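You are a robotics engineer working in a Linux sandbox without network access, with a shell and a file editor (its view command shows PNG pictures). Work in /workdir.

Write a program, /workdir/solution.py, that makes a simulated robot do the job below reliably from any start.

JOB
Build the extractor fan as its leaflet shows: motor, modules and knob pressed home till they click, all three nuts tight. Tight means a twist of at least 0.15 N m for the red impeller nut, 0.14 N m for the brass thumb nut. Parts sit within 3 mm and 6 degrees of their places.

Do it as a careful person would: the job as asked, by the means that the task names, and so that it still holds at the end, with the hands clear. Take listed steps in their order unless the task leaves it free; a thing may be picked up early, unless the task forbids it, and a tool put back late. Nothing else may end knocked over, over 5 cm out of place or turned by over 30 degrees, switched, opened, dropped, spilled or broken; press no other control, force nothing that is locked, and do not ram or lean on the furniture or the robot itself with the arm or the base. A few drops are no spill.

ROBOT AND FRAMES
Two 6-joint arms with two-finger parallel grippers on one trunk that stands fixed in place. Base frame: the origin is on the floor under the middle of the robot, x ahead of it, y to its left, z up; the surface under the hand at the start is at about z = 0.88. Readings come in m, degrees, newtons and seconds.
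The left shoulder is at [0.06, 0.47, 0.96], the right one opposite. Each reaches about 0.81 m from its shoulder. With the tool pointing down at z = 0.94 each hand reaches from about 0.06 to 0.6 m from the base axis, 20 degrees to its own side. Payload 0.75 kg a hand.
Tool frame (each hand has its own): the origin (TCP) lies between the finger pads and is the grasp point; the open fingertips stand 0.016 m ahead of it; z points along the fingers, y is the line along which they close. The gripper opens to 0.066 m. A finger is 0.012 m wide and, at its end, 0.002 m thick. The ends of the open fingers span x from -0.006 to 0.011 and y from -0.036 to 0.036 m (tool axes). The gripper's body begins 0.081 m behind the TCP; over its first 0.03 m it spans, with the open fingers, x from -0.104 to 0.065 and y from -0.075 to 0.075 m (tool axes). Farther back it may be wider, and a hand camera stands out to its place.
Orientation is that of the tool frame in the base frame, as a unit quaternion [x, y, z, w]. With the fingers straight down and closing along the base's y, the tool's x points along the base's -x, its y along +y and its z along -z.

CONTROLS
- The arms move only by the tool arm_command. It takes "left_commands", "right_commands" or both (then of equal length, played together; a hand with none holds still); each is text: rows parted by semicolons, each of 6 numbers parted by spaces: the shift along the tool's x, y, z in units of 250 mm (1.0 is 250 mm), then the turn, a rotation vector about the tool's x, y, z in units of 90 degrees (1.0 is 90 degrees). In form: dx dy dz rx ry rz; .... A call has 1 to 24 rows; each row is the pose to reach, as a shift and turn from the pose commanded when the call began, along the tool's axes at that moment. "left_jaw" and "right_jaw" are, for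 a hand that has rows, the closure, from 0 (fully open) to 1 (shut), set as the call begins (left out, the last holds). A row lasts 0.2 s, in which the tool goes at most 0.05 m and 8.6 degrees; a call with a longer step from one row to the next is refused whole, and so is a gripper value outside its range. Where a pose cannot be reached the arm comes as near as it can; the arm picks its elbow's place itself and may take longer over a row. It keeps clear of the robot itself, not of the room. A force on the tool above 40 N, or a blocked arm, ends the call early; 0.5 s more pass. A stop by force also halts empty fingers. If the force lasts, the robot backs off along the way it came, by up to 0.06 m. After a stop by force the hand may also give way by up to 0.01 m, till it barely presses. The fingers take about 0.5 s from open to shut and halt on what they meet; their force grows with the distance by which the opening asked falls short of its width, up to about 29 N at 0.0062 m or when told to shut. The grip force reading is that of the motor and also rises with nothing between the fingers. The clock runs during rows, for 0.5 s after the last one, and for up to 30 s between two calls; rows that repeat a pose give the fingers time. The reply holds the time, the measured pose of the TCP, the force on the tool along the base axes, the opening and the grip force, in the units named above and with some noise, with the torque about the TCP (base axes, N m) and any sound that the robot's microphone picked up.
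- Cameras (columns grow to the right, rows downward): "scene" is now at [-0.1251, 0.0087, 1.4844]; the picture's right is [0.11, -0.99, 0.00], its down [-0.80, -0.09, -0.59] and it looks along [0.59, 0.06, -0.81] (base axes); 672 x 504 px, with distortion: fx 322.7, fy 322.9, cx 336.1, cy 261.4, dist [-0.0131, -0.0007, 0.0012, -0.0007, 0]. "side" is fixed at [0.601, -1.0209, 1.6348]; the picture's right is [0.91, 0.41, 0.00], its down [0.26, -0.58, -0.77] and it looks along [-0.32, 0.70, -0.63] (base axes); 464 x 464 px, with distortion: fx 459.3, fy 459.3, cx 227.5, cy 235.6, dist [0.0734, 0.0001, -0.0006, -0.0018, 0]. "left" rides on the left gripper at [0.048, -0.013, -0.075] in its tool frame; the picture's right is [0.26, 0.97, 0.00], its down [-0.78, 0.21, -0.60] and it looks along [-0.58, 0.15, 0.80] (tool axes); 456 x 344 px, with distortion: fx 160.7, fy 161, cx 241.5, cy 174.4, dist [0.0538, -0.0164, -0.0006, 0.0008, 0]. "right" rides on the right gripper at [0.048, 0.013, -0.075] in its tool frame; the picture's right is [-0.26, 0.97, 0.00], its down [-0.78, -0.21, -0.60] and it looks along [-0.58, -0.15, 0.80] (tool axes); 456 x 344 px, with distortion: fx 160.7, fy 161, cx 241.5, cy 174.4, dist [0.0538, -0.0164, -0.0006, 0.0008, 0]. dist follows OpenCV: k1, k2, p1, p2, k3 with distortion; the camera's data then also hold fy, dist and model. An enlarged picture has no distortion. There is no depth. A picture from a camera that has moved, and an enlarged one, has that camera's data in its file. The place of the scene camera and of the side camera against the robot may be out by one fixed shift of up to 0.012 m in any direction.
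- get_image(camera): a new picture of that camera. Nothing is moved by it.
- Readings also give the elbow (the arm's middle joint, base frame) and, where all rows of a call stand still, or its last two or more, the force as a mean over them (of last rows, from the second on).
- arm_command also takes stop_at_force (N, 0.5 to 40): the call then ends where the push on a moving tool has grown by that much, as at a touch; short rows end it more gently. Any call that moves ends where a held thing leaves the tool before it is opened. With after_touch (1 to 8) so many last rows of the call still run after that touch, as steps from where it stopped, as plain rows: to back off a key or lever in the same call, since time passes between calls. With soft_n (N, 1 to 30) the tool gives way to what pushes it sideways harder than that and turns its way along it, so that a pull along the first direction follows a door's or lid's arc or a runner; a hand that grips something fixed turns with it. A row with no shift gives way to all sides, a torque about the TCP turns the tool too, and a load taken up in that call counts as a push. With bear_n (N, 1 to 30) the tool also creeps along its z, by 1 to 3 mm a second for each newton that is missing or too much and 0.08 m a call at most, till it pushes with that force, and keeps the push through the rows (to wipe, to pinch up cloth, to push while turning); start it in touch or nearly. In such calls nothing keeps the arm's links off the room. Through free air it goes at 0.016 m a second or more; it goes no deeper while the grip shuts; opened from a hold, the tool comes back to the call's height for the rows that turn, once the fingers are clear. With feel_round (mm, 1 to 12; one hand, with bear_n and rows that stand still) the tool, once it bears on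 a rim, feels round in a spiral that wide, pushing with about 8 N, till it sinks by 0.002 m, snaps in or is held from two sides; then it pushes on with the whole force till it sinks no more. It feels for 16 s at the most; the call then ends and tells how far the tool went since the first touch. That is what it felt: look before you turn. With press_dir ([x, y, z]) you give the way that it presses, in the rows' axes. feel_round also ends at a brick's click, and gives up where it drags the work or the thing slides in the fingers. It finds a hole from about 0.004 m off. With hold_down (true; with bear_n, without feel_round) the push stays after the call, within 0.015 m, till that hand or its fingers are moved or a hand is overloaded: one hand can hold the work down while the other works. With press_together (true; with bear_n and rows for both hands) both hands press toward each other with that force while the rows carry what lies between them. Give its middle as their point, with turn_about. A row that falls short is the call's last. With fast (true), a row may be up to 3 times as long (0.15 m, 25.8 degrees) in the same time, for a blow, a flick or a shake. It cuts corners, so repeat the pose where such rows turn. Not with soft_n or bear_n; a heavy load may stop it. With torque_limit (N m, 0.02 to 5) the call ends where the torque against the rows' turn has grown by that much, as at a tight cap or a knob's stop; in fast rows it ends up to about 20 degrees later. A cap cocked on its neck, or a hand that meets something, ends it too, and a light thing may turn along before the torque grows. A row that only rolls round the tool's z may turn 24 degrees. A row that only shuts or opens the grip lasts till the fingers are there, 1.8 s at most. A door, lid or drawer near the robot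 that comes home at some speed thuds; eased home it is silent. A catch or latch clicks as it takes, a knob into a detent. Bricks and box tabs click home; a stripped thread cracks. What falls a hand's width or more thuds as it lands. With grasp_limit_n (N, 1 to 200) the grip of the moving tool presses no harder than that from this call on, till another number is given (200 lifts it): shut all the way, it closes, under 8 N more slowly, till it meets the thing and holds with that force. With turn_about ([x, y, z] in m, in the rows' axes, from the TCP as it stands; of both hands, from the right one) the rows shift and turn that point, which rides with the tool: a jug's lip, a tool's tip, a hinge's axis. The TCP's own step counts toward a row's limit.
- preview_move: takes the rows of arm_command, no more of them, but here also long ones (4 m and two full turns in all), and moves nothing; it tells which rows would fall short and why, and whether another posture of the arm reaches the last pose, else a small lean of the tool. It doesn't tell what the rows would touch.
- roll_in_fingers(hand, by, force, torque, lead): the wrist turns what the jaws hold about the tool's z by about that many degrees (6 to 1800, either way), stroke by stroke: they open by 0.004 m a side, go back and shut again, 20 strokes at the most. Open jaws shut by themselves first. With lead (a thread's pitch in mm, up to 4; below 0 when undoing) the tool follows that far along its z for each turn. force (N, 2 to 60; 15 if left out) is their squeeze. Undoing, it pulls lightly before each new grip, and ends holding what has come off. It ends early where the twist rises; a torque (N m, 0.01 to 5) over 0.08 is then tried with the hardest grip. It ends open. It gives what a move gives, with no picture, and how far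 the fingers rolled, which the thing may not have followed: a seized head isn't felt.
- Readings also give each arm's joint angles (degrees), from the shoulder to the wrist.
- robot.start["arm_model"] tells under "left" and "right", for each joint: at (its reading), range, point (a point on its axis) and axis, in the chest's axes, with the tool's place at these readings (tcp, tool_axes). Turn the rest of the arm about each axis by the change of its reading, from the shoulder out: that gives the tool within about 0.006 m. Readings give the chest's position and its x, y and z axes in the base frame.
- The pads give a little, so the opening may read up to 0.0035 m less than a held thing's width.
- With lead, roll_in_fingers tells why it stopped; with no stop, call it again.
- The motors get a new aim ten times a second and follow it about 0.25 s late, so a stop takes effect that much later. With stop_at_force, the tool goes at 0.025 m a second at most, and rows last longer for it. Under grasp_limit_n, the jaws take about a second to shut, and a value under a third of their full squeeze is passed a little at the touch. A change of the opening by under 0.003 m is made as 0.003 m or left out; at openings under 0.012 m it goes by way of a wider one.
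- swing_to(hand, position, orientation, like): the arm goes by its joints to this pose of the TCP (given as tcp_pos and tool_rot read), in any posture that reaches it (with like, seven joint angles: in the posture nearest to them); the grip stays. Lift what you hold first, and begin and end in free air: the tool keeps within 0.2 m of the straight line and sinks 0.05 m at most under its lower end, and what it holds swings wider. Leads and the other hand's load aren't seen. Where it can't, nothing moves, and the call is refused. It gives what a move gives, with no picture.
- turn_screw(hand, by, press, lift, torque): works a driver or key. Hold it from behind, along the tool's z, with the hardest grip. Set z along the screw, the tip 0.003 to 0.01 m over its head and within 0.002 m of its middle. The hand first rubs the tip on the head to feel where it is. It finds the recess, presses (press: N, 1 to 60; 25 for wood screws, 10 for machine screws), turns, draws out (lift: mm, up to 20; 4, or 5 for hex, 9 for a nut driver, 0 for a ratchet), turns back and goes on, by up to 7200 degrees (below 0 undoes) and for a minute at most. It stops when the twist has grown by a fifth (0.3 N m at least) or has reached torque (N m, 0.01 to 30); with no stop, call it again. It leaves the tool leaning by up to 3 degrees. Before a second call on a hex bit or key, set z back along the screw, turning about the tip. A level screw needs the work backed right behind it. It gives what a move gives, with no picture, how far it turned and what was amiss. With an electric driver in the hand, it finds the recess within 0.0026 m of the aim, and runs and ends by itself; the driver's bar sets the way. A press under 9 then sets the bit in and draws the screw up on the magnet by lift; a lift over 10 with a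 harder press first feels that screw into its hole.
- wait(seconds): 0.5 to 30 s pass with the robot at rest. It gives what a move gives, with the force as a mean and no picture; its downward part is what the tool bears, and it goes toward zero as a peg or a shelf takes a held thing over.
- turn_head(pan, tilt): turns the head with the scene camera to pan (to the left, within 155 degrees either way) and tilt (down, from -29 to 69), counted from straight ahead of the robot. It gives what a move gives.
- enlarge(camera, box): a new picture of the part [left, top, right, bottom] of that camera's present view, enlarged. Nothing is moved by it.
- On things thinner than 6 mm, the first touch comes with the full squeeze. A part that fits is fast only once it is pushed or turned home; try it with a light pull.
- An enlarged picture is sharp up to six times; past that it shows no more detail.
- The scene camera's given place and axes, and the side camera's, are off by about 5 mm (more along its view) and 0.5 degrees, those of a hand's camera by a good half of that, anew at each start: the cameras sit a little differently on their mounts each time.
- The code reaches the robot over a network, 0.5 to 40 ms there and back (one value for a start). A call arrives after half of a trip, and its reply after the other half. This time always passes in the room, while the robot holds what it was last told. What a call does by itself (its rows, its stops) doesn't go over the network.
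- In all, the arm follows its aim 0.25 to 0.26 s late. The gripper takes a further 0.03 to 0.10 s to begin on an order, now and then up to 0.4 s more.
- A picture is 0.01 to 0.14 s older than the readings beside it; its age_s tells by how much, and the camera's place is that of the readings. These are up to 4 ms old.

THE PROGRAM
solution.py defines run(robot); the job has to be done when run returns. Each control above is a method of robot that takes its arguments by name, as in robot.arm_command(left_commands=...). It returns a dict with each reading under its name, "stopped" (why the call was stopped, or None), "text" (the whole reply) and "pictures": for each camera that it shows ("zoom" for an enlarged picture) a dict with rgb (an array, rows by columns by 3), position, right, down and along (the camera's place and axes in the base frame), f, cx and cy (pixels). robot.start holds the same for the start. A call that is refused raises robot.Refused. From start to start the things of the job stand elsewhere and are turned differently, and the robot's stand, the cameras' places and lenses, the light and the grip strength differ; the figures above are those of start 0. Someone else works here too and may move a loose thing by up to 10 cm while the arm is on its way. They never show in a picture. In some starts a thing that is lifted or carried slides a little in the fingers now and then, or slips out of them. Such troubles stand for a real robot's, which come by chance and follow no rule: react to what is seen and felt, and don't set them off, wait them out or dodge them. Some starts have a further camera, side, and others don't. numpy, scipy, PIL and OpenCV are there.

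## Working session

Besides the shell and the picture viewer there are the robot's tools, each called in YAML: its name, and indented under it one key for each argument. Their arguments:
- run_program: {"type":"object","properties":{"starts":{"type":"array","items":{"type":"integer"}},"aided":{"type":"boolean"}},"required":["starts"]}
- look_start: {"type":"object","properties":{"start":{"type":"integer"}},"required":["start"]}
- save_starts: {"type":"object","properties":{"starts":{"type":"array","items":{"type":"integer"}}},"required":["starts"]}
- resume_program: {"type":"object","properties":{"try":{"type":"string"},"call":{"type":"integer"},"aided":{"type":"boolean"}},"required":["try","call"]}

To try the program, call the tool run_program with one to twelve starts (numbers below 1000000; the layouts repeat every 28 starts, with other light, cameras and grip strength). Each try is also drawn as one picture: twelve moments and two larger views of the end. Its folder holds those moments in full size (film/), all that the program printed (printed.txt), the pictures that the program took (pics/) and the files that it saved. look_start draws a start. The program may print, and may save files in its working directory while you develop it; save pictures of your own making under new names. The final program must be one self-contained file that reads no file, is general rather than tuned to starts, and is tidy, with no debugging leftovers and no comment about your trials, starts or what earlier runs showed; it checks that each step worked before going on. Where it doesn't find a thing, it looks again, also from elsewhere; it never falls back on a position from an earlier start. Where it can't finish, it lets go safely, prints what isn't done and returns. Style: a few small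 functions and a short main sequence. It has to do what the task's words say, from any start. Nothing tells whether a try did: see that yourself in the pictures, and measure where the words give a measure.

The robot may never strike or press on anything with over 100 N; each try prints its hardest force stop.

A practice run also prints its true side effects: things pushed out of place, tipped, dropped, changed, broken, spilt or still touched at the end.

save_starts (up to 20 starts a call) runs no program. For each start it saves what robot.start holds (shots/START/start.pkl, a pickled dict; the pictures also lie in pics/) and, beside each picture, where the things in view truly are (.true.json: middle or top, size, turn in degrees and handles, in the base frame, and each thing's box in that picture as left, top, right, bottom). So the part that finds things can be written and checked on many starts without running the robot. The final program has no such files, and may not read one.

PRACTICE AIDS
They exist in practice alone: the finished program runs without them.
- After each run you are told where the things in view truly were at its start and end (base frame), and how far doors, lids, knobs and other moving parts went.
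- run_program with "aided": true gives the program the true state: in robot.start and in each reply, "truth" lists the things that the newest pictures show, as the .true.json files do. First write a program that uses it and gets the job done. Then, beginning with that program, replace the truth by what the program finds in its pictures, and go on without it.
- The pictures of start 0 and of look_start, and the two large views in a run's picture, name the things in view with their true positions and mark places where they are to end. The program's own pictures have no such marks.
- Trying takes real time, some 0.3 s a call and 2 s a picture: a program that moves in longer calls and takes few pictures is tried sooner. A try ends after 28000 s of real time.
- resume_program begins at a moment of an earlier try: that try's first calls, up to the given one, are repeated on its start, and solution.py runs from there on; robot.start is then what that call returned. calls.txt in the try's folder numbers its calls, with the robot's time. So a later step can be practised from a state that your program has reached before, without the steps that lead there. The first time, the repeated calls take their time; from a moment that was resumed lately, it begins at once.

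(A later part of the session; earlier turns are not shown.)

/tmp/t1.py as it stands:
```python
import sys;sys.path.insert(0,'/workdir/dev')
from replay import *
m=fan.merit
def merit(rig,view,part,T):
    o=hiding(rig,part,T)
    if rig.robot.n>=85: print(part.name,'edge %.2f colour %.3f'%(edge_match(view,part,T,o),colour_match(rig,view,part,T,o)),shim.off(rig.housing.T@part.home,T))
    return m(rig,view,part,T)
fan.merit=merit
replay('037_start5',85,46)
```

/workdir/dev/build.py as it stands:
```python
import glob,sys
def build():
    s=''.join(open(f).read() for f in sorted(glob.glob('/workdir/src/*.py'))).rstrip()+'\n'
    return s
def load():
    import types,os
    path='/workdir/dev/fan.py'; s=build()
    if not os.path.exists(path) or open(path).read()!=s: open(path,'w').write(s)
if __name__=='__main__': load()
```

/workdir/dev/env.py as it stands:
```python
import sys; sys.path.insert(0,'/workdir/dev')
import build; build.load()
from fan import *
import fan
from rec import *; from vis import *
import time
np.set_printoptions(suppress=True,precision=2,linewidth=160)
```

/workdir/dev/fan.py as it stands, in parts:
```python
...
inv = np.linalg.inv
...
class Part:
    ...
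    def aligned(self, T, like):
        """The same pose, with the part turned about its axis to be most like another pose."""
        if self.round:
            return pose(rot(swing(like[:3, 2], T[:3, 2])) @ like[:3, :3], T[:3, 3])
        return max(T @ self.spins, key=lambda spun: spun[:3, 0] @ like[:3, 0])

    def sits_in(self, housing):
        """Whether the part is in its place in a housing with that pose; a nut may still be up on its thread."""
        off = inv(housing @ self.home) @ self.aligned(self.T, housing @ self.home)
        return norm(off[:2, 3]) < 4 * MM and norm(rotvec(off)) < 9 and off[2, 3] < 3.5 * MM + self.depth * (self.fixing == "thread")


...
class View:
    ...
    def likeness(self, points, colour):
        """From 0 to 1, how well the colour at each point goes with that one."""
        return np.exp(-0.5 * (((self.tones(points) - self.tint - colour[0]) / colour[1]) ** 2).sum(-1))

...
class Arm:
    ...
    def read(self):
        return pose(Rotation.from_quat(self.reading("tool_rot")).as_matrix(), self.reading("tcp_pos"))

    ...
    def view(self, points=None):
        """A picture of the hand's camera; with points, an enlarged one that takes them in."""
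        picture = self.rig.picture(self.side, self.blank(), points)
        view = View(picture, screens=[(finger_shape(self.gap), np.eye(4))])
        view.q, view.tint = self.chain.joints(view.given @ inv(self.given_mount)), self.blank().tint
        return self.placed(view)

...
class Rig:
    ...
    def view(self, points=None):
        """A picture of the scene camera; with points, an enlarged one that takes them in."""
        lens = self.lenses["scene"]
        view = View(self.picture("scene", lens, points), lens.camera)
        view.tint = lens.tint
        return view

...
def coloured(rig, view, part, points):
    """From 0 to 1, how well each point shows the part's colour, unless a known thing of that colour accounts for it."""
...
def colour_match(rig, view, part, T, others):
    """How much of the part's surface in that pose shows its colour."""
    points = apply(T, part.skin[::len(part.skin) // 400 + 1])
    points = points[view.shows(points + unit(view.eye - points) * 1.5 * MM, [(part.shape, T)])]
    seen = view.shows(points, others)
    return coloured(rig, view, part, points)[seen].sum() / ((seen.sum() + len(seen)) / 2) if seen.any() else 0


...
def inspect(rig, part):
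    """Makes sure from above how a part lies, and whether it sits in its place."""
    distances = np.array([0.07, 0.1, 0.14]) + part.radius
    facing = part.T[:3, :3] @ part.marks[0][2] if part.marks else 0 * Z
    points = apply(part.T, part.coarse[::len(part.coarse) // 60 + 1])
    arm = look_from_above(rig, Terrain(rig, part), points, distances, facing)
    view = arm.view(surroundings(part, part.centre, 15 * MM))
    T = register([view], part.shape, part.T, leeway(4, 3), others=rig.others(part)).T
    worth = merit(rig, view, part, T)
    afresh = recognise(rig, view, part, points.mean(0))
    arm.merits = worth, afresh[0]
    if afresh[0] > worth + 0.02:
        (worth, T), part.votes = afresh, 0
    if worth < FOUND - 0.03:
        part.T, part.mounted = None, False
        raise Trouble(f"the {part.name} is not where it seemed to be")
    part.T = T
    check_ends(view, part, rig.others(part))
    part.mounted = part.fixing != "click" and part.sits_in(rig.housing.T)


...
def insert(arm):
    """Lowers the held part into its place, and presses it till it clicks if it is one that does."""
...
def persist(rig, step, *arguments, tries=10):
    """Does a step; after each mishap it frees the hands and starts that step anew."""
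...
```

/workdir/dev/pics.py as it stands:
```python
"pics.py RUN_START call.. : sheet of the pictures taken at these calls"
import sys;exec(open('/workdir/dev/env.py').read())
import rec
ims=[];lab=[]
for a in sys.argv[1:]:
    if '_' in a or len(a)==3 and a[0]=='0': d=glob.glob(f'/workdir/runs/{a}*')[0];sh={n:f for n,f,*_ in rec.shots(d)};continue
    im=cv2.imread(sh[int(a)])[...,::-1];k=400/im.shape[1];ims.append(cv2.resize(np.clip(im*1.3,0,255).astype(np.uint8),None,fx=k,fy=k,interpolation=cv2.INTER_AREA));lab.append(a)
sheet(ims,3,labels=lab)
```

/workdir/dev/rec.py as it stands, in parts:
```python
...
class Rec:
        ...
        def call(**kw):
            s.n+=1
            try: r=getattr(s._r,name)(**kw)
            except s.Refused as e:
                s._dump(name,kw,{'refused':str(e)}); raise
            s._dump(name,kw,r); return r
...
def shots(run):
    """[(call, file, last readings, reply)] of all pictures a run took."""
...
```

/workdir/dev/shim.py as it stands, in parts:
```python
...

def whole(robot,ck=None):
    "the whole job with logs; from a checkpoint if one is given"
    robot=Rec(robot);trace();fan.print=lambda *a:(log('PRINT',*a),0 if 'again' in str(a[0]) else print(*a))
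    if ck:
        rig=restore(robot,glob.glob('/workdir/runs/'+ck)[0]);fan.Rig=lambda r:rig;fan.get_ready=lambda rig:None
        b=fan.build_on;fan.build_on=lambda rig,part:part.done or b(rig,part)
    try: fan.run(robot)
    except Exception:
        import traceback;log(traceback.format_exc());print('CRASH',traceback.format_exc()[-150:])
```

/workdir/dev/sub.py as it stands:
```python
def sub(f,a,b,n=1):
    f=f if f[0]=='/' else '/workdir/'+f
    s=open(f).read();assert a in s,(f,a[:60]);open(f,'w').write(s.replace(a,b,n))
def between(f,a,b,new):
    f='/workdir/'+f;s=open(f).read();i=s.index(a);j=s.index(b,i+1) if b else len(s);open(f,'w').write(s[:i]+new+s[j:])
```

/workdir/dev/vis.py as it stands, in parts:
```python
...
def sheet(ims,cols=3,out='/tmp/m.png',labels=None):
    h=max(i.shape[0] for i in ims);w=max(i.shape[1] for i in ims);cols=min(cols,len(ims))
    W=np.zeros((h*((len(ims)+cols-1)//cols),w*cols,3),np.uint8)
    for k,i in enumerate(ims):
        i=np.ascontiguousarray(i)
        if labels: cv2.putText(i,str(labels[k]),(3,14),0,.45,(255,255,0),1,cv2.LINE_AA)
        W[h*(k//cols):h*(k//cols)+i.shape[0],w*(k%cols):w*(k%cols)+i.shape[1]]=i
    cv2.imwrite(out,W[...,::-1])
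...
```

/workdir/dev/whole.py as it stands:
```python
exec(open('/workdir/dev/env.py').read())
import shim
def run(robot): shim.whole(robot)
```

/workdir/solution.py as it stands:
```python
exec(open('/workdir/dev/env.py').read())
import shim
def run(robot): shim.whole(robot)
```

```bash
cd /workdir && python - <<'E'
import sys;sys.path.insert(0,'dev')
from sub import *
sub('src/c_parts.py','''    def sits_in(self, housing):
        """Whether the part is in its place in a housing with that pose; a nut may still be up on its thread."""
        off = inv(housing @ self.home) @ self.aligned(self.T, housing @ self.home)
''','''    def sits_in(self, housing, T):
        """Whether that pose is the part's place in the housing; a nut may still be up on its thread."""
        off = inv(housing.T @ self.home) @ self.aligned(T, housing.T @ self.home)
''')
sub('src/j_find.py','part.sits_in(rig.housing.T)','part.sits_in(rig.housing, T)')
sub('src/j_find.py','''    return coloured(rig, view, part, points)[seen].sum() / ((seen.sum() + len(seen)) / 2) if seen.any() else 0
''','''    if not seen.any():
        return 0
    at_home = part is not rig.housing and part.sits_in(rig.housing, T)
    like = view.likeness(points, part.colour) if at_home else coloured(rig, view, part, points)
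    return like[seen].sum() / ((seen.sum() + len(seen)) / 2)
''')
E
grep -n sits_in src/*.py dev/*.py | grep -v fan.py; python /tmp/t1.py; rm -rf runs/037_start{1,9,12}/pics runs/036*/pics; df -h /workdir | tail -1
```

```text
src/c_parts.py:156:    def sits_in(self, housing, T):
src/j_find.py:88:    at_home = part is not rig.housing and part.sits_in(rig.housing, T)
src/j_find.py:279:    part.mounted = part.fixing != "click" and part.sits_in(rig.housing, T)
duct ring edge 0.61 colour 0.686 [ 0.3 -0.9 -0.3] mm [   0.2   -0.2 -164.7] deg
duct ring edge 0.60 colour 0.686 [ 0.4 -0.8 -0.2] mm [-0.2 -0.1 90.4] deg
/dev/vda        252G  2.4G   79G   3% /
```

```bash
cd /workdir && python - <<'E'
import sys;sys.path.insert(0,'dev')
from sub import *
sub('dev/shim.py','def whole(robot,ck=None):\n    "the whole job with logs; from a checkpoint if one is given"\n','def whole(robot,ck=None,tries=4):\n    "the whole job with logs; from a checkpoint if one is given"\n    fan.persist.__kwdefaults__["tries"]=tries\n')
E
cp dev/whole.py solution.py; python dev/build.py
```

```text
(no output)
```

run_program:
  starts: [1,5,9,12]
  aided: true

```text
start 1: the program ran to its end; ended at 231 s after 243 calls; force stops 0; side effects: none; picture: runs/038_start1/film.png
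truly, at the start (base frame, m): fan housing middle [0.332, -0.18, 0.934], turned -90.0 degrees; grey duct ring middle [0.377, -0.355, 0.913], turned -90.0 degrees; black impeller middle [0.384, -0.484, 0.903], turned -90.0 degrees; fan cover middle [0.37, 0.177, 0.922], turned 58.0 degrees; fan motor middle [0.266, -0.443, 0.911], turned 88.0 degrees; red impeller nut middle [0.215, -0.378, 0.893], turned 164.0 degrees; blue timer module middle [0.387, -0.045, 0.931], turned -90.0 degrees; green humidity module middle [0.438, -0.098, 0.898], turned -161.0 degrees; yellow capacitor middle [0.423, -0.202, 0.899], turned -13.0 degrees; brass thumb nut middle [0.315, -0.469, 0.895], turned 93.0 degrees; brass thumb nut middle [0.412, -0.558, 0.895], turned 132.0 degrees; blue timer knob middle [0.265, -0.384, 0.896], turned 40.0 degrees; fan parts board middle [0.332, -0.19, 0.884], turned -90.0 degrees; face cloth middle [0.454, 0.368, 0.853], its own corners [[0.365, 0.255, 0.853], [0.561, 0.277, 0.854], [0.54, 0.474, 0.853], [0.344, 0.452, 0.853]], 100% lying open; toothbrush middle [0.471, -0.235, 0.888], turned -92.0 degrees; toothbrush middle [0.504, -0.225, 0.888], turned -88.0 degrees
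truly, at the end (base frame, m): fan housing middle [0.332, -0.18, 0.934], turned -90.0 degrees; grey duct ring middle [0.332, -0.152, 0.917], turned -28.0 degrees; black impeller middle [0.332, -0.152, 0.931], turned -43.0 degrees; fan cover middle [0.37, 0.177, 0.922], turned 58.0 degrees; fan motor middle [0.332, -0.153, 0.924], turned 171.0 degrees; red impeller nut middle [0.215, -0.378, 0.893], turned 164.0 degrees; blue timer module middle [0.387, -0.045, 0.931], turned -90.0 degrees; green humidity module middle [0.438, -0.098, 0.898], turned -161.0 degrees; yellow capacitor middle [0.426, -0.202, 0.899], turned -4.0 degrees; brass thumb nut middle [0.315, -0.469, 0.895], turned 93.0 degrees; brass thumb nut middle [0.412, -0.558, 0.895], turned 132.0 degrees; blue timer knob middle [0.265, -0.384, 0.896], turned 40.0 degrees; fan parts board middle [0.332, -0.19, 0.884], turned -90.0 degrees; face cloth middle [0.454, 0.368, 0.853], its own corners [[0.365, 0.255, 0.853], [0.561, 0.277, 0.854], [0.54, 0.474, 0.853], [0.344, 0.452, 0.853]], 100% lying open; dental retainer middle [0.489, -0.4, 0.885], turned 0.0 degrees; washing machine programme dial middle [0.284, 0.505, 0.762], turned to -0.0 degrees (shut 0.0, open 240.0)
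truly, parts that move: ultraviolet steriliser start button slides from 0 (shut) to 3 (open) mm: -0 at the start, -0 to -0 on the way, -0 at the end; washing machine programme dial turns from 0 (shut) to 240 (open) degrees: -0 at the start, -0 to -0 on the way, -0 at the end; washing machine start button slides from 0 (shut) to 3 (open) mm: -0 at the start, -0 to -0 on the way, -0 at the end; sensor soap dispenser power button slides from 0 (shut) to 3 (open) mm: -0 at the start, -0 to -0 on the way, -0 at the end; ultrasonic cleaner start button slides from 0 (shut) to 3 (open) mm: -0 at the start, -0 to -0 on the way, -0 at the end
the red nut lies the other way round
Not done: red nut, humidity module, capacitor, timer module, cover, brass nut, brass nut, knob

start 5: the program ran to its end; ended at 1159 s after 869 calls; force stops 0; side effects: none; picture: runs/038_start5/film.png
truly, at the start (base frame, m): fan housing middle [0.332, 0.02, 0.934], turned -90.0 degrees; grey duct ring middle [0.377, -0.155, 0.913], turned -90.0 degrees; black impeller middle [0.384, -0.284, 0.903], turned -90.0 degrees; fan cover middle [0.342, 0.351, 0.922], turned 31.0 degrees; fan motor middle [0.255, -0.277, 0.911], turned -84.0 degrees; red impeller nut middle [0.269, -0.118, 0.897], turned -54.0 degrees; blue timer module middle [0.387, 0.155, 0.931], turned -90.0 degrees; green humidity module middle [0.464, 0.106, 0.894], turned -65.0 degrees; yellow capacitor middle [0.243, -0.006, 0.899], turned 99.0 degrees; brass thumb nut middle [0.229, -0.211, 0.895], turned -125.0 degrees; brass thumb nut middle [0.457, -0.246, 0.886], turned -9.0 degrees; blue timer knob middle [0.226, -0.337, 0.896], turned 170.0 degrees; fan parts board middle [0.332, 0.01,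 0.884], turned -90.0 degrees; toothbrush middle [0.471, -0.035, 0.888], turned -92.0 degrees; toothbrush middle [0.504, -0.025, 0.888], turned -88.0 degrees; tooth mug middle [0.494, 0.165, 0.928], turned 0.0 degrees
truly, at the end (base frame, m): fan housing middle [0.333, 0.017, 0.934], turned -91.0 degrees; grey duct ring middle [0.333, 0.044, 0.917], turned -14.0 degrees; black impeller middle [0.333, 0.045, 0.931], turned -12.0 degrees; fan cover middle [0.333, 0.017, 0.948], turned -91.0 degrees; fan motor middle [0.334, 0.044, 0.924], turned 65.0 degrees; red impeller nut middle [0.334, 0.044, 0.953], turned -115.0 degrees; blue timer module middle [0.329, -0.043, 0.935], turned 88.0 degrees; green humidity module middle [0.372, -0.031, 0.915], turned 89.0 degrees; yellow capacitor middle [0.289, -0.04, 0.914], turned 179.0 degrees; brass thumb nut middle [0.381, -0.059, 0.974], turned -98.0 degrees; brass thumb nut middle [0.285, 0.093, 0.974], turned -37.0 degrees; blue timer knob middle [0.328, -0.044, 0.977], turned -47.0 degrees; fan leaflet middle [0.328, -0.605, 1.013], turned -88.0 degrees; spectacles middle [0.479, -0.345, 0.901], turned -90.0 degrees; ultrasonic cleaner start button middle [0.536, -0.39, 0.927], slid to -0.0 (shut 0.0, open 0.003)
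truly, parts that move: ultraviolet steriliser start button slides from 0 (shut) to 3 (open) mm: -0 at the start, -0 to -0 on the way, -0 at the end; ultrasonic cleaner start button slides from 0 (shut) to 3 (open) mm: -0 at the start, -0 to -0 on the way, -0 at the end; counter top left drawer slides from 0 (shut) to 391 (open) mm: 0 at the start, 0 to 0 on the way, 0 at the end; electric toothbrush button slides from 0 (shut) to 3 (open) mm: -0 at the start, -0 to -0 on the way, -0 at the end; sensor soap dispenser power button slides from 0 (shut) to 3 (open) mm: -0 at the start, -0 to -0 on the way, -0 at the end; washing machine start button slides from 0 (shut) to 3 (open) mm: -0 at the start, -0 to -0 on the way, -0 at the end
The fan is built.

start 9: the program ran to its end; ended at 1283 s after 945 calls; force stops 0; side effects: none; picture: runs/038_start9/film.png
truly, at the start (base frame, m): fan housing middle [0.432, -0.08, 0.934], turned -90.0 degrees; grey duct ring middle [0.477, -0.255, 0.913], turned -90.0 degrees; black impeller middle [0.445, -0.416, 0.903], turned -52.0 degrees; fan cover middle [0.448, 0.207, 0.922], turned -8.0 degrees; fan motor middle [0.376, -0.245, 0.911], turned -137.0 degrees; red impeller nut middle [0.326, -0.363, 0.897], turned 59.0 degrees; blue timer module middle [0.487, 0.055, 0.931], turned -90.0 degrees; green humidity module middle [0.329, -0.016, 0.898], turned 92.0 degrees; yellow capacitor middle [0.405, 0.097, 0.899], turned 62.0 degrees; brass thumb nut middle [0.315, -0.189, 0.892], turned 75.0 degrees; brass thumb nut middle [0.561, -0.336, 0.886], turned -20.0 degrees; blue timer knob middle [0.373, -0.299, 0.896], turned 44.0 degrees; fan parts board middle [0.432, -0.09, 0.884], turned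 -90.0 degrees; toothbrush middle [0.571, -0.135, 0.888], turned -92.0 degrees; tooth mug middle [0.594, 0.065, 0.928], turned 0.0 degrees; toothbrush middle [0.604, -0.125, 0.888], turned -88.0 degrees
truly, at the end (base frame, m): fan housing middle [0.428, -0.141, 0.934], turned -87.0 degrees; grey duct ring middle [0.427, -0.114, 0.917], turned 4.0 degrees; black impeller middle [0.426, -0.114, 0.931], turned 12.0 degrees; fan cover middle [0.429, -0.141, 0.948], turned -87.0 degrees; fan motor middle [0.427, -0.114, 0.924], turned -45.0 degrees; red impeller nut middle [0.427, -0.114, 0.953], turned 32.0 degrees; blue timer module middle [0.429, -0.201, 0.936], turned -88.0 degrees; green humidity module middle [0.471, -0.186, 0.915], turned -87.0 degrees; yellow capacitor middle [0.388, -0.201, 0.914], turned 122.0 degrees; brass thumb nut middle [0.375, -0.068, 0.974], turned -67.0 degrees; brass thumb nut middle [0.482, -0.213, 0.974], turned -31.0 degrees; blue timer knob middle [0.373, -0.299, 0.896], turned 44.0 degrees
truly, parts that move: ultraviolet steriliser start button slides from 0 (shut) to 3 (open) mm: -0 at the start, -0 to -0 on the way, -0 at the end; ultrasonic cleaner start button slides from 0 (shut) to 3 (open) mm: -0 at the start, -0 to -0 on the way, -0 at the end; counter top left drawer slides from 0 (shut) to 391 (open) mm: 0 at the start, 0 to 0 on the way, 0 at the end; sensor soap dispenser power button slides from 0 (shut) to 3 (open) mm: -0 at the start, -0 to -0 on the way, -0 at the end; electric toothbrush button slides from 0 (shut) to 3 (open) mm: -0 at the start, -0 to -0 on the way, -0 at the end
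the housing is not where it was
Not done: brass nut, knob

start 12: the program ran to its end; ended at 1287 s after 963 calls; force stops 0; side effects: none; picture: runs/038_start12/film.png
truly, at the start (base frame, m): fan housing middle [0.332, 0.02, 0.934], turned -90.0 degrees; grey duct ring middle [0.377, -0.155, 0.913], turned -90.0 degrees; black impeller middle [0.37, -0.32, 0.903], turned 132.0 degrees; fan cover middle [0.368, 0.289, 0.922], turned -8.0 degrees; fan motor middle [0.267, -0.154, 0.911], turned 139.0 degrees; red impeller nut middle [0.213, -0.158, 0.893], turned -164.0 degrees; blue timer module middle [0.387, 0.155, 0.931], turned -90.0 degrees; green humidity module middle [0.472, 0.109, 0.889], turned -102.0 degrees; yellow capacitor middle [0.226, 0.075, 0.899], turned -32.0 degrees; brass thumb nut middle [0.224, -0.227, 0.895], turned 72.0 degrees; brass thumb nut middle [0.286, -0.231, 0.895], turned 113.0 degrees; blue timer knob middle [0.224, -0.307, 0.896], turned 80.0 degrees; fan parts board middle [0.332, 0.01, 0.884], turned -90.0 degrees; tooth mug middle [0.494, 0.165, 0.928], turned 0.0 degrees; toothbrush middle [0.471, -0.035, 0.888], turned -92.0 degrees; toothbrush middle [0.504, -0.025, 0.888], turned -88.0 degrees
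truly, at the end (base frame, m): fan housing middle [0.341, -0.08, 0.934], turned -97.0 degrees; grey duct ring middle [0.345, -0.053, 0.917], turned -38.0 degrees; black impeller middle [0.344, -0.053, 0.931], turned 63.0 degrees; fan cover middle [0.341, -0.079, 0.948], turned -98.0 degrees; fan motor middle [0.344, -0.053, 0.924], turned -150.0 degrees; red impeller nut middle [0.344, -0.053, 0.953], turned 57.0 degrees; blue timer module middle [0.331, -0.139, 0.935], turned 82.0 degrees; green humidity module middle [0.375, -0.132, 0.915], turned -97.0 degrees; yellow capacitor middle [0.291, -0.132, 0.914], turned 173.0 degrees; brass thumb nut middle [0.381, -0.161, 0.974], turned -74.0 degrees; brass thumb nut middle [0.301, 0.001, 0.974], turned -17.0 degrees; blue timer knob middle [0.33, -0.139, 0.977], turned 81.0 degrees; fan leaflet middle [0.334, -0.605, 1.013], turned -90.0 degrees; spectacles middle [0.479, -0.345, 0.901], turned -90.0 degrees; washing machine start button middle [0.288, 0.45, 0.748], slid to -0.0 (shut 0.0, open 0.003)
truly, parts that move: ultraviolet steriliser start button slides from 0 (shut) to 3 (open) mm: -0 at the start, -0 to -0 on the way, -0 at the end; washing machine start button slides from 0 (shut) to 3 (open) mm: -0 at the start, -0 to -0 on the way, -0 at the end; ultrasonic cleaner start button slides from 0 (shut) to 3 (open) mm: -0 at the start, -0 to -0 on the way, -0 at the end; counter top left drawer slides from 0 (shut) to 391 (open) mm: 0 at the start, 0 to 0 on the way, 0 at the end; electric toothbrush button slides from 0 (shut) to 3 (open) mm: -0 at the start, -0 to -0 on the way, -0 at the end; sensor soap dispenser power button slides from 0 (shut) to 3 (open) mm: -0 at the start, -0 to -0 on the way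, -0 at the end
The fan is built.
```

View /workdir/runs/038_start5/film.png

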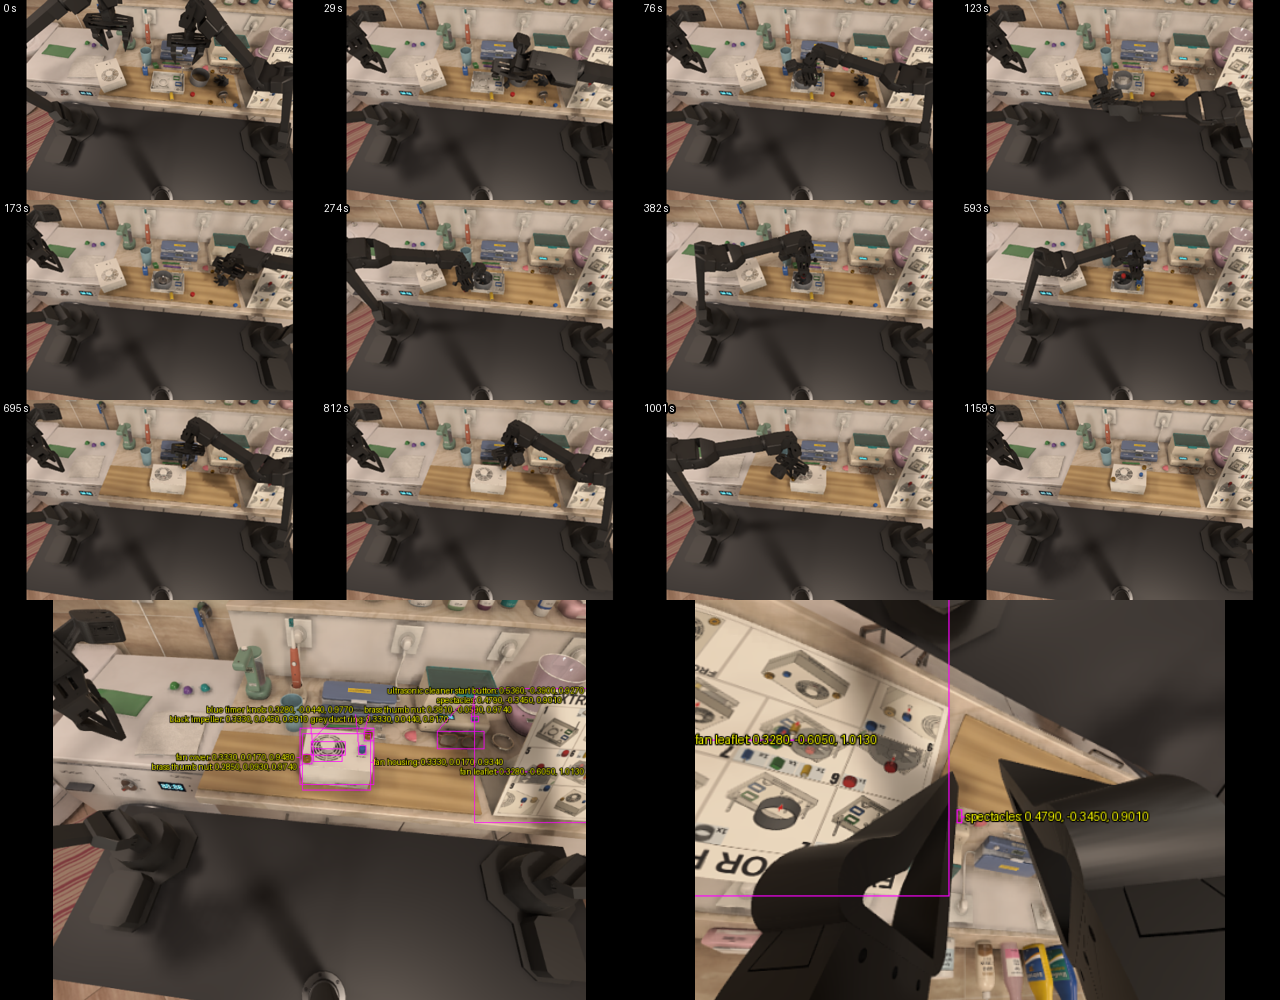

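```bash
cd /workdir; for s in 1 5 9 12; do echo == $s; grep -E "TROUBLE|DONE|  >|tighten" runs/038_start$s/log.txt | cut -c1-170; done
```

```text
== 1
#47 40 get_ready DONE  real 80 cpu 19
#86 84 build_on DONE duct ring real 141 cpu 24
#137   > ['heard: snap']
#140 140 build_on DONE motor real 245 cpu 32
#178 177 build_on DONE impeller real 317 cpu 38
#192 188 TROUBLE look_at the red nut lies the other way round 0.73
#208 201 TROUBLE look_at the red nut lies the other way round 0.73
#224 214 TROUBLE look_at the red nut lies the other way round 0.73
#240 226 TROUBLE look_at the red nut lies the other way round 0.73
== 5
#46 37 get_ready DONE  real 79 cpu 20
#85 86 build_on DONE duct ring real 149 cpu 24
#137   > ['heard: snap']
#140 156 build_on DONE motor real 278 cpu 32
#195 231 build_on DONE impeller real 420 cpu 39
#317   > ['stopped in row 8 (left hand): the torque grew by the amount asked; the commanded pose is now the measured one']
#329 427 tighten True [0.36 0.36 0.34]
#335 432 build_on DONE red nut real 902 cpu 48
#384   > ['heard: snap']
#387 499 build_on DONE humidity module real 1019 cpu 57
#433   > ['heard: snap']
#436 559 build_on DONE capacitor real 1123 cpu 66
#465   > ['heard: snap']
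#468 600 build_on DONE timer module real 1203 cpu 73
#484   > ['stopped in row 2 (left hand): the held thing left the tool; the commanded pose is now the measured one']
#485 621 TROUBLE look_in_hand the cover is not in the fingers as it was 0.30
#522 664 build_on DONE cover real 1312 cpu 89
#631   > ['stopped in row 10 (right hand): the torque grew by the amount asked; the commanded pose is now the measured on']
#648 842 tighten True [0.09 0.24 0.22 0.17 0.24 0.28]
#654 848 build_on DONE brass nut real 1728 cpu 95
#740 972 TROUBLE look_at_housing the housing is not where it was 0.66
#792   > ['stopped in row 13 (left hand): the torque grew by the amount asked; the commanded pose is now the measured one']
#800 1068 TROUBLE look_at_housing the housing is not where it was 0.64
#819   > ['stopped in row 2 (left hand): the torque grew by the amount asked; the commanded pose is now the measured one']
#834 1111 tighten True [0.33 0.19 0.08 0.2  0.26 0.21 0.31]
#840 1116 build_on DONE brass nut real 2218 cpu 105
#865   > ['heard: snap']
#868 1156 build_on DONE knob real 2270 cpu 109
== 9
#51 37 get_ready DONE  real 86 cpu 25
#67 64 TROUBLE look_at the duct ring is not where it was 0.09
#119 111 build_on DONE duct ring real 180 cpu 38
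#175   > ['heard: snap']
#178 184 build_on DONE motor real 293 cpu 47
#216 227 build_on DONE impeller real 362 cpu 52
#282   > ['heard: pop']
#283 317 TROUBLE screw something popped out while the red nut was turned 0.69
#285   > ['heard: snap']
#360   > ['stopped in row 13 (right hand): the torque grew by the amount asked; the commanded pose is now the measured on']
#379 460 tighten True [0.2  0.25 0.21 0.21 0.21 0.15 0.23 0.32]
#385 466 build_on DONE red nut real 842 cpu 64
#452   > ['heard: snap']
#455 565 build_on DONE humidity module real 989 cpu 79
#520   > ['heard: snap']
#523 658 build_on DONE capacitor real 1125 cpu 91
#573   > ['heard: snap']
#576 728 build_on DONE timer module real 1238 cpu 101
#631 807 build_on DONE cover real 1354 cpu 121
#748   > ['stopped in row 11 (right hand): the torque grew by the amount asked; the commanded pose is now the measured on']
#773 1014 tighten True [0.14 0.03 0.2  0.15 0.17 0.2  0.21 0.23 0.28 0.29]
#779 1020 build_on DONE brass nut real 1817 cpu 128
#834 1098 TROUBLE look_at_housing the housing is not where it was 0.61
#870 1154 TROUBLE look_at_housing the housing is not where it was 0.64
#908 1222 TROUBLE look_at_housing the housing is not where it was 0.63
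#933   > ['stopped in row 14 (right hand): the torque grew by the amount asked; the commanded pose is now the measured on']
#941 1274 TROUBLE look_at_housing the housing is not where it was 0.62
== 12
#46 36 get_ready DONE  real 78 cpu 20
#89 89 build_on DONE duct ring real 146 cpu 25
#145   > ['heard: snap']
#148 163 build_on DONE motor real 267 cpu 33
#163 176 TROUBLE look_at the impeller is not where it was 0.14
#226 255 build_on DONE impeller real 428 cpu 44
#238 263 TROUBLE plan the red nut or its place is out of reach 0.75
#252 274 TROUBLE plan the red nut or its place is out of reach 0.75
#368   > ['stopped in row 11 (right hand): the torque grew by the amount asked; the commanded pose is now the measured on']
#382 474 tighten True [0.22 0.19 0.17 0.27 0.37 0.37]
#388 480 build_on DONE red nut real 981 cpu 58
#484   > ['heard: snap']
#487 624 build_on DONE humidity module real 1257 cpu 72
#558   > ['heard: snap']
#561 722 build_on DONE capacitor real 1466 cpu 82
#608   > ['heard: snap']
#611 788 build_on DONE timer module real 1584 cpu 91
#649 837 build_on DONE cover real 1672 cpu 99
#759   > ['stopped in row 10 (right hand): the torque grew by the amount asked; the commanded pose is now the measured on']
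#770 1018 tighten True [0.23 0.3  0.32]
#776 1024 build_on DONE brass nut real 2073 cpu 106
#908   > ['stopped in row 10 (right hand): the torque grew by the amount asked; the commanded pose is now the measured on']
#927 1242 tighten True [0.33 0.33 0.22 0.29]
#933 1249 build_on DONE brass nut real 2474 cpu 112
#959   > ['heard: snap']
#962 1285 build_on DONE knob real 2525 cpu 115
```

```bash
cd /workdir && awk '/DONE impeller/{f=1} f' runs/038_start1/log.txt | head -16 | cut -c1-200; grep "locate.*red" runs/038_start1/log.txt runs/038_start12/log.txt; echo; awk '/DONE impeller/{f=1} f' runs/038_start12/log.txt | head -24 | cut -c1-200; python dev/pics.py 038_start1 190 192 206 038_start12 238 252 266
```

```text
#178 177 build_on DONE impeller real 317 cpu 38
   housing None 0.72 n=1128 [-0.2  0.4 -0.1] mm [ 0. -0. -0.] deg
#189 184 look_from_above right at [ 217 -377  892] q [ 30. -17. 125.   0.  86.  -1.]
   rec red nut 0.63
#190 184 inspect red nut [ 217 -377  892] up [-0.61 -0.01  0.79] v0.4 err [2 1 0] t37 m0 [('r', array([0.48, 0.63]))]
#190 184 plan red nut: right lean 24 h 9 q [ 54. -27. 150. -24.  59.  39.] stop [ 291.5 -334.5  889. ]
#192 188 TROUBLE look_at the red nut lies the other way round 0.73
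PRINT the red nut lies the other way round; trying again
   housing None 0.71 n=1124 [-0.  -0.2  0.1] mm [-0. -0. -0.] deg
#205 197 look_from_above right at [ 218 -377  891] q [ 30. -16. 125.  -0.  86.  -0.]
   rec red nut 0.66
#206 197 inspect red nut [ 217 -377  892] up [-0.61 -0.01  0.79] v0.5 err [2 1 0] t37 m0 [('r', array([0.48, 0.66]))]
#206 197 plan red nut: right lean 24 h 9 q [ 54. -27. 150. -24.  59.  39.] stop [ 291.5 -334.5  889. ]
#208 201 TROUBLE look_at the red nut lies the other way round 0.73
PRINT the red nut lies the other way round; trying again
   housing None 0.71 n=1127 [ 0.  -0.1  0.1] mm [-0. -0.  0.] deg
runs/038_start1/log.txt:#44 40 locate True red nut [ 216 -377  893] up [ 0.62  0.01 -0.79] v0.1 err [2 0 0] t38
runs/038_start12/log.txt:#43 36 locate True red nut [ 213 -157  892] up [ 0.51  0.   -0.86] v0.9 err [ 0  1 -1] t31

#226 255 build_on DONE impeller real 428 cpu 44
   housing None 0.75 n=1157 [ 0.8 -0.6  0.1] mm [-0. -0. -0.] deg
#237 263 look_from_above right at [ 213 -157  891] q [ 64.  -1. 107.  -0.  73.  30.]
   rec red nut 0.55
#238 263 inspect red nut [ 217 -154  881] up [ 0.5  -0.04 -0.87] v0.1 err [  4   4 -12] t31 m0 [('r', array([0.63, 0.55]))]
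#238 263 TROUBLE plan the red nut or its place is out of reach 0.75
PRINT the red nut or its place is out of reach; trying again
   housing None 0.75 n=1163 [ 0.  -0.1 -0.1] mm [ 0. -0.  0.] deg
#251 274 look_from_above right at [ 217 -154  880] q [ 63.   2. 106.  -0.  72.  30.]
   rec red nut 0.57
#252 274 inspect red nut [ 217 -154  881] up [-0.5   0.02  0.87] v0.7 err [  4   4 -12] t31 m0 [('r', array([0.66, 0.57]))]
#252 274 TROUBLE plan the red nut or its place is out of reach 0.75
PRINT the red nut or its place is out of reach; trying again
   housing None 0.75 n=1164 [ 0.   0.  -0.1] mm [ 0. -0.  0.] deg
#265 284 look_from_above right at [ 215 -154  881] q [ 79.  -5. 117. -22.  64.  25.]
   rec red nut 0.47
#266 284 inspect red nut [ 214 -156  891] up [-0.53  0.01  0.85] v1.6 err [ 2  2 -2] t31 m0 [('r', array([0.53, 0.47]))]
#266 284 plan_slide red nut: right lean 0 [100.  15.   0.] mm [ 0.  0. -0.] deg
   housing right 0.65 n=485 [-0.4  0.8  0.6] mm [ 0.1  0.  -0.1] deg
   settle [ 1.   2.3 -0.1] in 1
   housing right 0.65 n=496 [0.1 0.3 0.4] mm [ 0.1  0.  -0. ] deg
   settle [-0.1  0.9  0.4] in 1
#272 293 take_hold gap 2.6
   housing right 0.61 n=437 [-1.4 -0.3  0.4] mm [0.  0.  0.5] degTraceback (most recent call last):
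  File "/workdir/dev/pics.py", line 7, in <module>
    im=cv2.imread(sh[int(a)])[...,::-1];k=400/im.shape[1];ims.append(cv2.resize(np.clip(im*1.3,0,255).astype(np.uint8),None,fx=k,fy=k,interpolation=cv2.INTER_AREA));lab.append(a)
                  ~~^^^^^^^^
KeyError: 190
```

View /tmp/m.png

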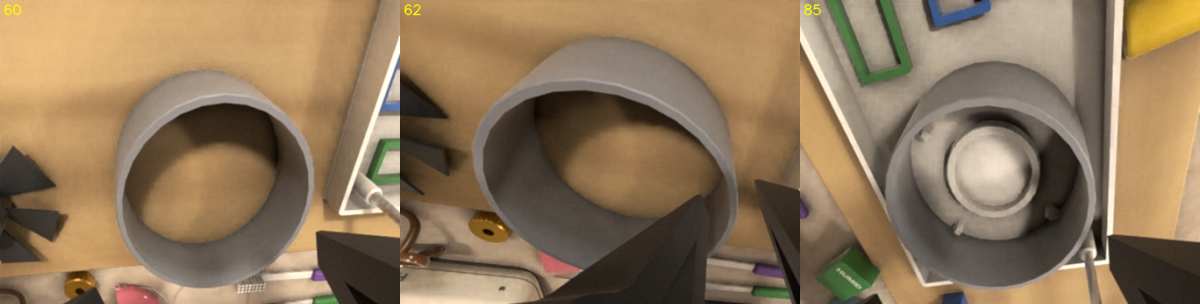

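```bash
cd /workdir && cat > dev/pics.py <<'E'
"pics.py RUN_START call.. : sheet of the pictures taken at (or just before) these calls; w=300 c=4 set width and columns"
import sys;exec(open('/workdir/dev/env.py').read())
import rec
os.path.exists('/tmp/m.png') and os.remove('/tmp/m.png')
ims=[];lab=[];w=330;c=3
for a in sys.argv[1:]:
    if '=' in a: exec(a);continue
    if '_' in a: d=f'/workdir/runs/{a}';sh={n:f for n,f,*_ in rec.shots(d)};continue
    n=max(k for k in sh if k<=int(a))
    im=cv2.imread(sh[n])[...,::-1];k=w/im.shape[1];ims.append(cv2.resize(np.clip(im*1.3,0,255).astype(np.uint8),None,fx=k,fy=k,interpolation=cv2.INTER_AREA));lab.append(n)
sheet(ims,c,labels=lab)
E
python dev/pics.py w=300 c=4 038_start1 44 190 192 206 038_start12 43 238 252 266
```

```text
(no output)
```

View /tmp/m.png

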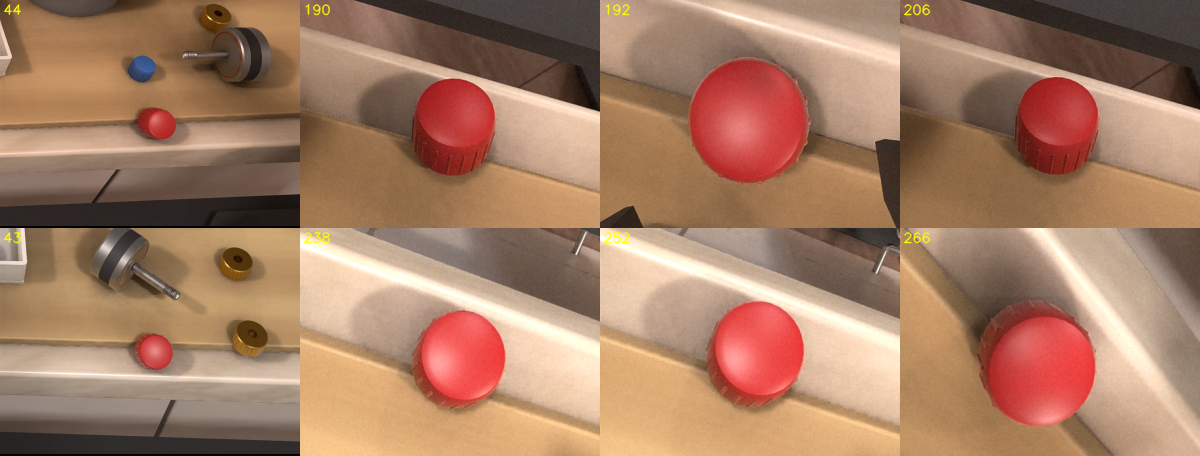

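```bash
cd /workdir && awk '/#779/{f=1} f' runs/038_start9/log.txt | grep -v settle | head -60 | cut -c1-150; python dev/pics.py w=400 c=3 038_start9 822 834 870 908 038_start5 740 800
```

```text
#779 1020 build_on DONE brass nut real 1817 cpu 128
   housing None 0.57 n=1068 [ 1.1  0.8 -0.7] mm [-0.   0.   0.1] deg
#784 1026 look_from_above right at [ 307 -179  900] q [ 35.  -1. 108.  21.  67.   8.]
   rec brass nut 0.46
#785 1026 inspect brass nut [ 313 -184  893] up [-0.59 -0.03  0.81] v0.0 err [-1  4  3] t36 m0 [('r', array([0.61, 0.46]))]
#785 1026 plan brass nut: right lean 0 h 8 q [ 65.   3. 126. -49.  44. -83.] stop False
#788 1034 look_at r brass nut 0.76 c0.46 n=144 at [ 311.7 -184.7  892.2] up [-0.57 -0.01  0.82]
#790 1036 look_at r brass nut 0.75 c0.40 n=142 at [ 311.9 -184.9  892.2] up [-0.57 -0.01  0.82]
#792 1039 take_hold gap 20.3
#795 1041 look_in_hand 0.86 n=87 gap 20.3 [0.6 0.  0. ] mm [-0.2  0.8  0. ] deg
#797 1047 look_in_hand 0.77 n=87 gap 20.3 [0.5 0.  0.1] mm [-0.2  0.9  0. ] deg
   housing right 0.59 n=326 [-0.2 -0.8 -0.6] mm [-0.1  0.1 -0.1] deg
#798 1047 place_seen 0.77 [-0.1  0.7 28.7] mm [-0.3 -0.4  0. ] deg
#800 1048 look_in_hand 0.76 n=87 gap 20.3 [0.5 0.  0.1] mm [-0.2  1.   0. ] deg
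   housing right 0.60 n=298 [ 0.5 -0.7 -0.1] mm [-0.  -0.  -0.1] deg
#801 1048 place_seen 0.76 [-2.1  0.9 20.6] mm [-0.3  0.   0. ] deg
   housing right 0.73 n=384 [ 0.5 -1.1  0.1] mm [-0.  -0.  -0.2] deg
#814 1069 regrip h 6.9 sc 0.63 gap 20.7 clicks 4 brass[378 -65 980] y-176 t0 brass[ 482 -212  974] y-32 t0 housi[ 430 -139  934] y-88 t0
   housing right 0.72 n=105 [ 0.6 -0.7  0.1] mm [-0.  -0.  -0.1] deg
#826 1087 regrip h 5.3 sc 0.61 gap 20.4 clicks 4 brass[377 -66 979] y-115 t0 brass[ 482 -212  974] y-32 t0 housi[ 430 -139  934] y-88 t0
   housing right False
#834 1098 TROUBLE look_at_housing the housing is not where it was 0.61
PRINT the housing is not where it was; trying again
   housing None 0.61 n=387 [ 0.4  2.  -1.5] mm [-0.   0.   0.6] deg
#841 1112 look_from_above right at [374 -60 980] q [ 65.   5.  93. -27.  58. -38.]
   rec brass nut 0.57
#842 1112 inspect brass nut [372 -59 978] up [-0.   -0.02  1.  ] v0.0 err [-5  6  1] t0 m1 [('r', array([0.64, 0.57]))]
   housing right 0.71 n=186 [ 0.4 -2.2 -0.2] mm [-0.  -0.   0.1] deg
#853 1126 regrip h 4.7 sc 0.63 gap 20.6 clicks 4 brass[376 -66 978] y-54 t0 brass[ 482 -212  974] y-32 t0 housi[ 429 -139  934] y-88 t0
   housing right 0.63 n=77 [ 0.3 -1.3 -0.1] mm [-0.  -0.   0.2] deg
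#864 1144 regrip h 3.7 sc 0.64 gap 20.7 clicks 4 brass[376 -67 978] y7 t0 brass[ 482 -213  974] y-31 t0 housi[ 429 -140  934] y-88 t0
   housing right False
#870 1154 TROUBLE look_at_housing the housing is not where it was 0.64
PRINT the housing is not where it was; trying again
   housing None 0.65 n=343 [ 0.4  2.2 -1.9] mm [-0.   0.   0.3] deg
#877 1167 look_from_above right at [373 -61 978] q [53.  3. 94.  0. 54. 60.]
   rec brass nut 0.51
#878 1167 inspect brass nut [371 -61 977] up [-0.01 -0.01  1.  ] v0.0 err [-4  5  1] t0 m1 [('r', array([0.56, 0.51]))]
   housing right 0.72 n=353 [ 0.2 -2.1  0.2] mm [-0.  -0.1  0.4] deg
#887 1182 regrip h 2.5 sc 0.65 gap 20.6 clicks 4 brass[374 -68 977] y67 t0 brass[ 482 -213  974] y-31 t0 housi[ 428 -140  934] y-87 t0
   housing right 0.69 n=356 [ 0.8 -0.9 -0.1] mm [-0.1 -0.1  0.6] deg
#899 1199 regrip h 2.0 sc 0.63 gap 20.4 clicks 4 brass[374 -69 976] y129 t0 brass[ 482 -213  974] y-31 t0 housi[ 428 -141  934] y-87 t0
   housing right False
#908 1222 TROUBLE look_at_housing the housing is not where it was 0.63
PRINT the housing is not where it was; trying again
   housing None 0.61 n=479 [ 0.   0.9 -0.7] mm [-0.  -0.  -0.6] deg
#915 1235 look_from_above right at [372 -61 976] q [ 65.   5.  94. -28.  57.  -7.]
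   rec brass nut 0.51
#916 1235 inspect brass nut [369 -61 975] up [-0.   -0.02  1.  ] v0.0 err [-4  7  0] t0 m1 [('r', array([0.64, 0.51]))]
   housing right 0.72 n=255 [ 0.4 -1.3  0. ] mm [-0.  -0.   0.5] deg
#930 1253 regrip h 1.2 sc 0.62 gap 20.7 clicks 4 brass[374 -69 975] y-171 t0 brass[ 482 -213  974] y-31 t0 housi[ 428 -141  934] y-87 t0
#933   > ['stopped in row 14 (right hand): the torque grew by the amount asked; the commanded pose is now the measured on']
   housing right False
#941 1274 TROUBLE look_at_housing the housing is not where it was 0.62
PRINT the housing is not where it was
PRINT Not done: brass nut, knob
```

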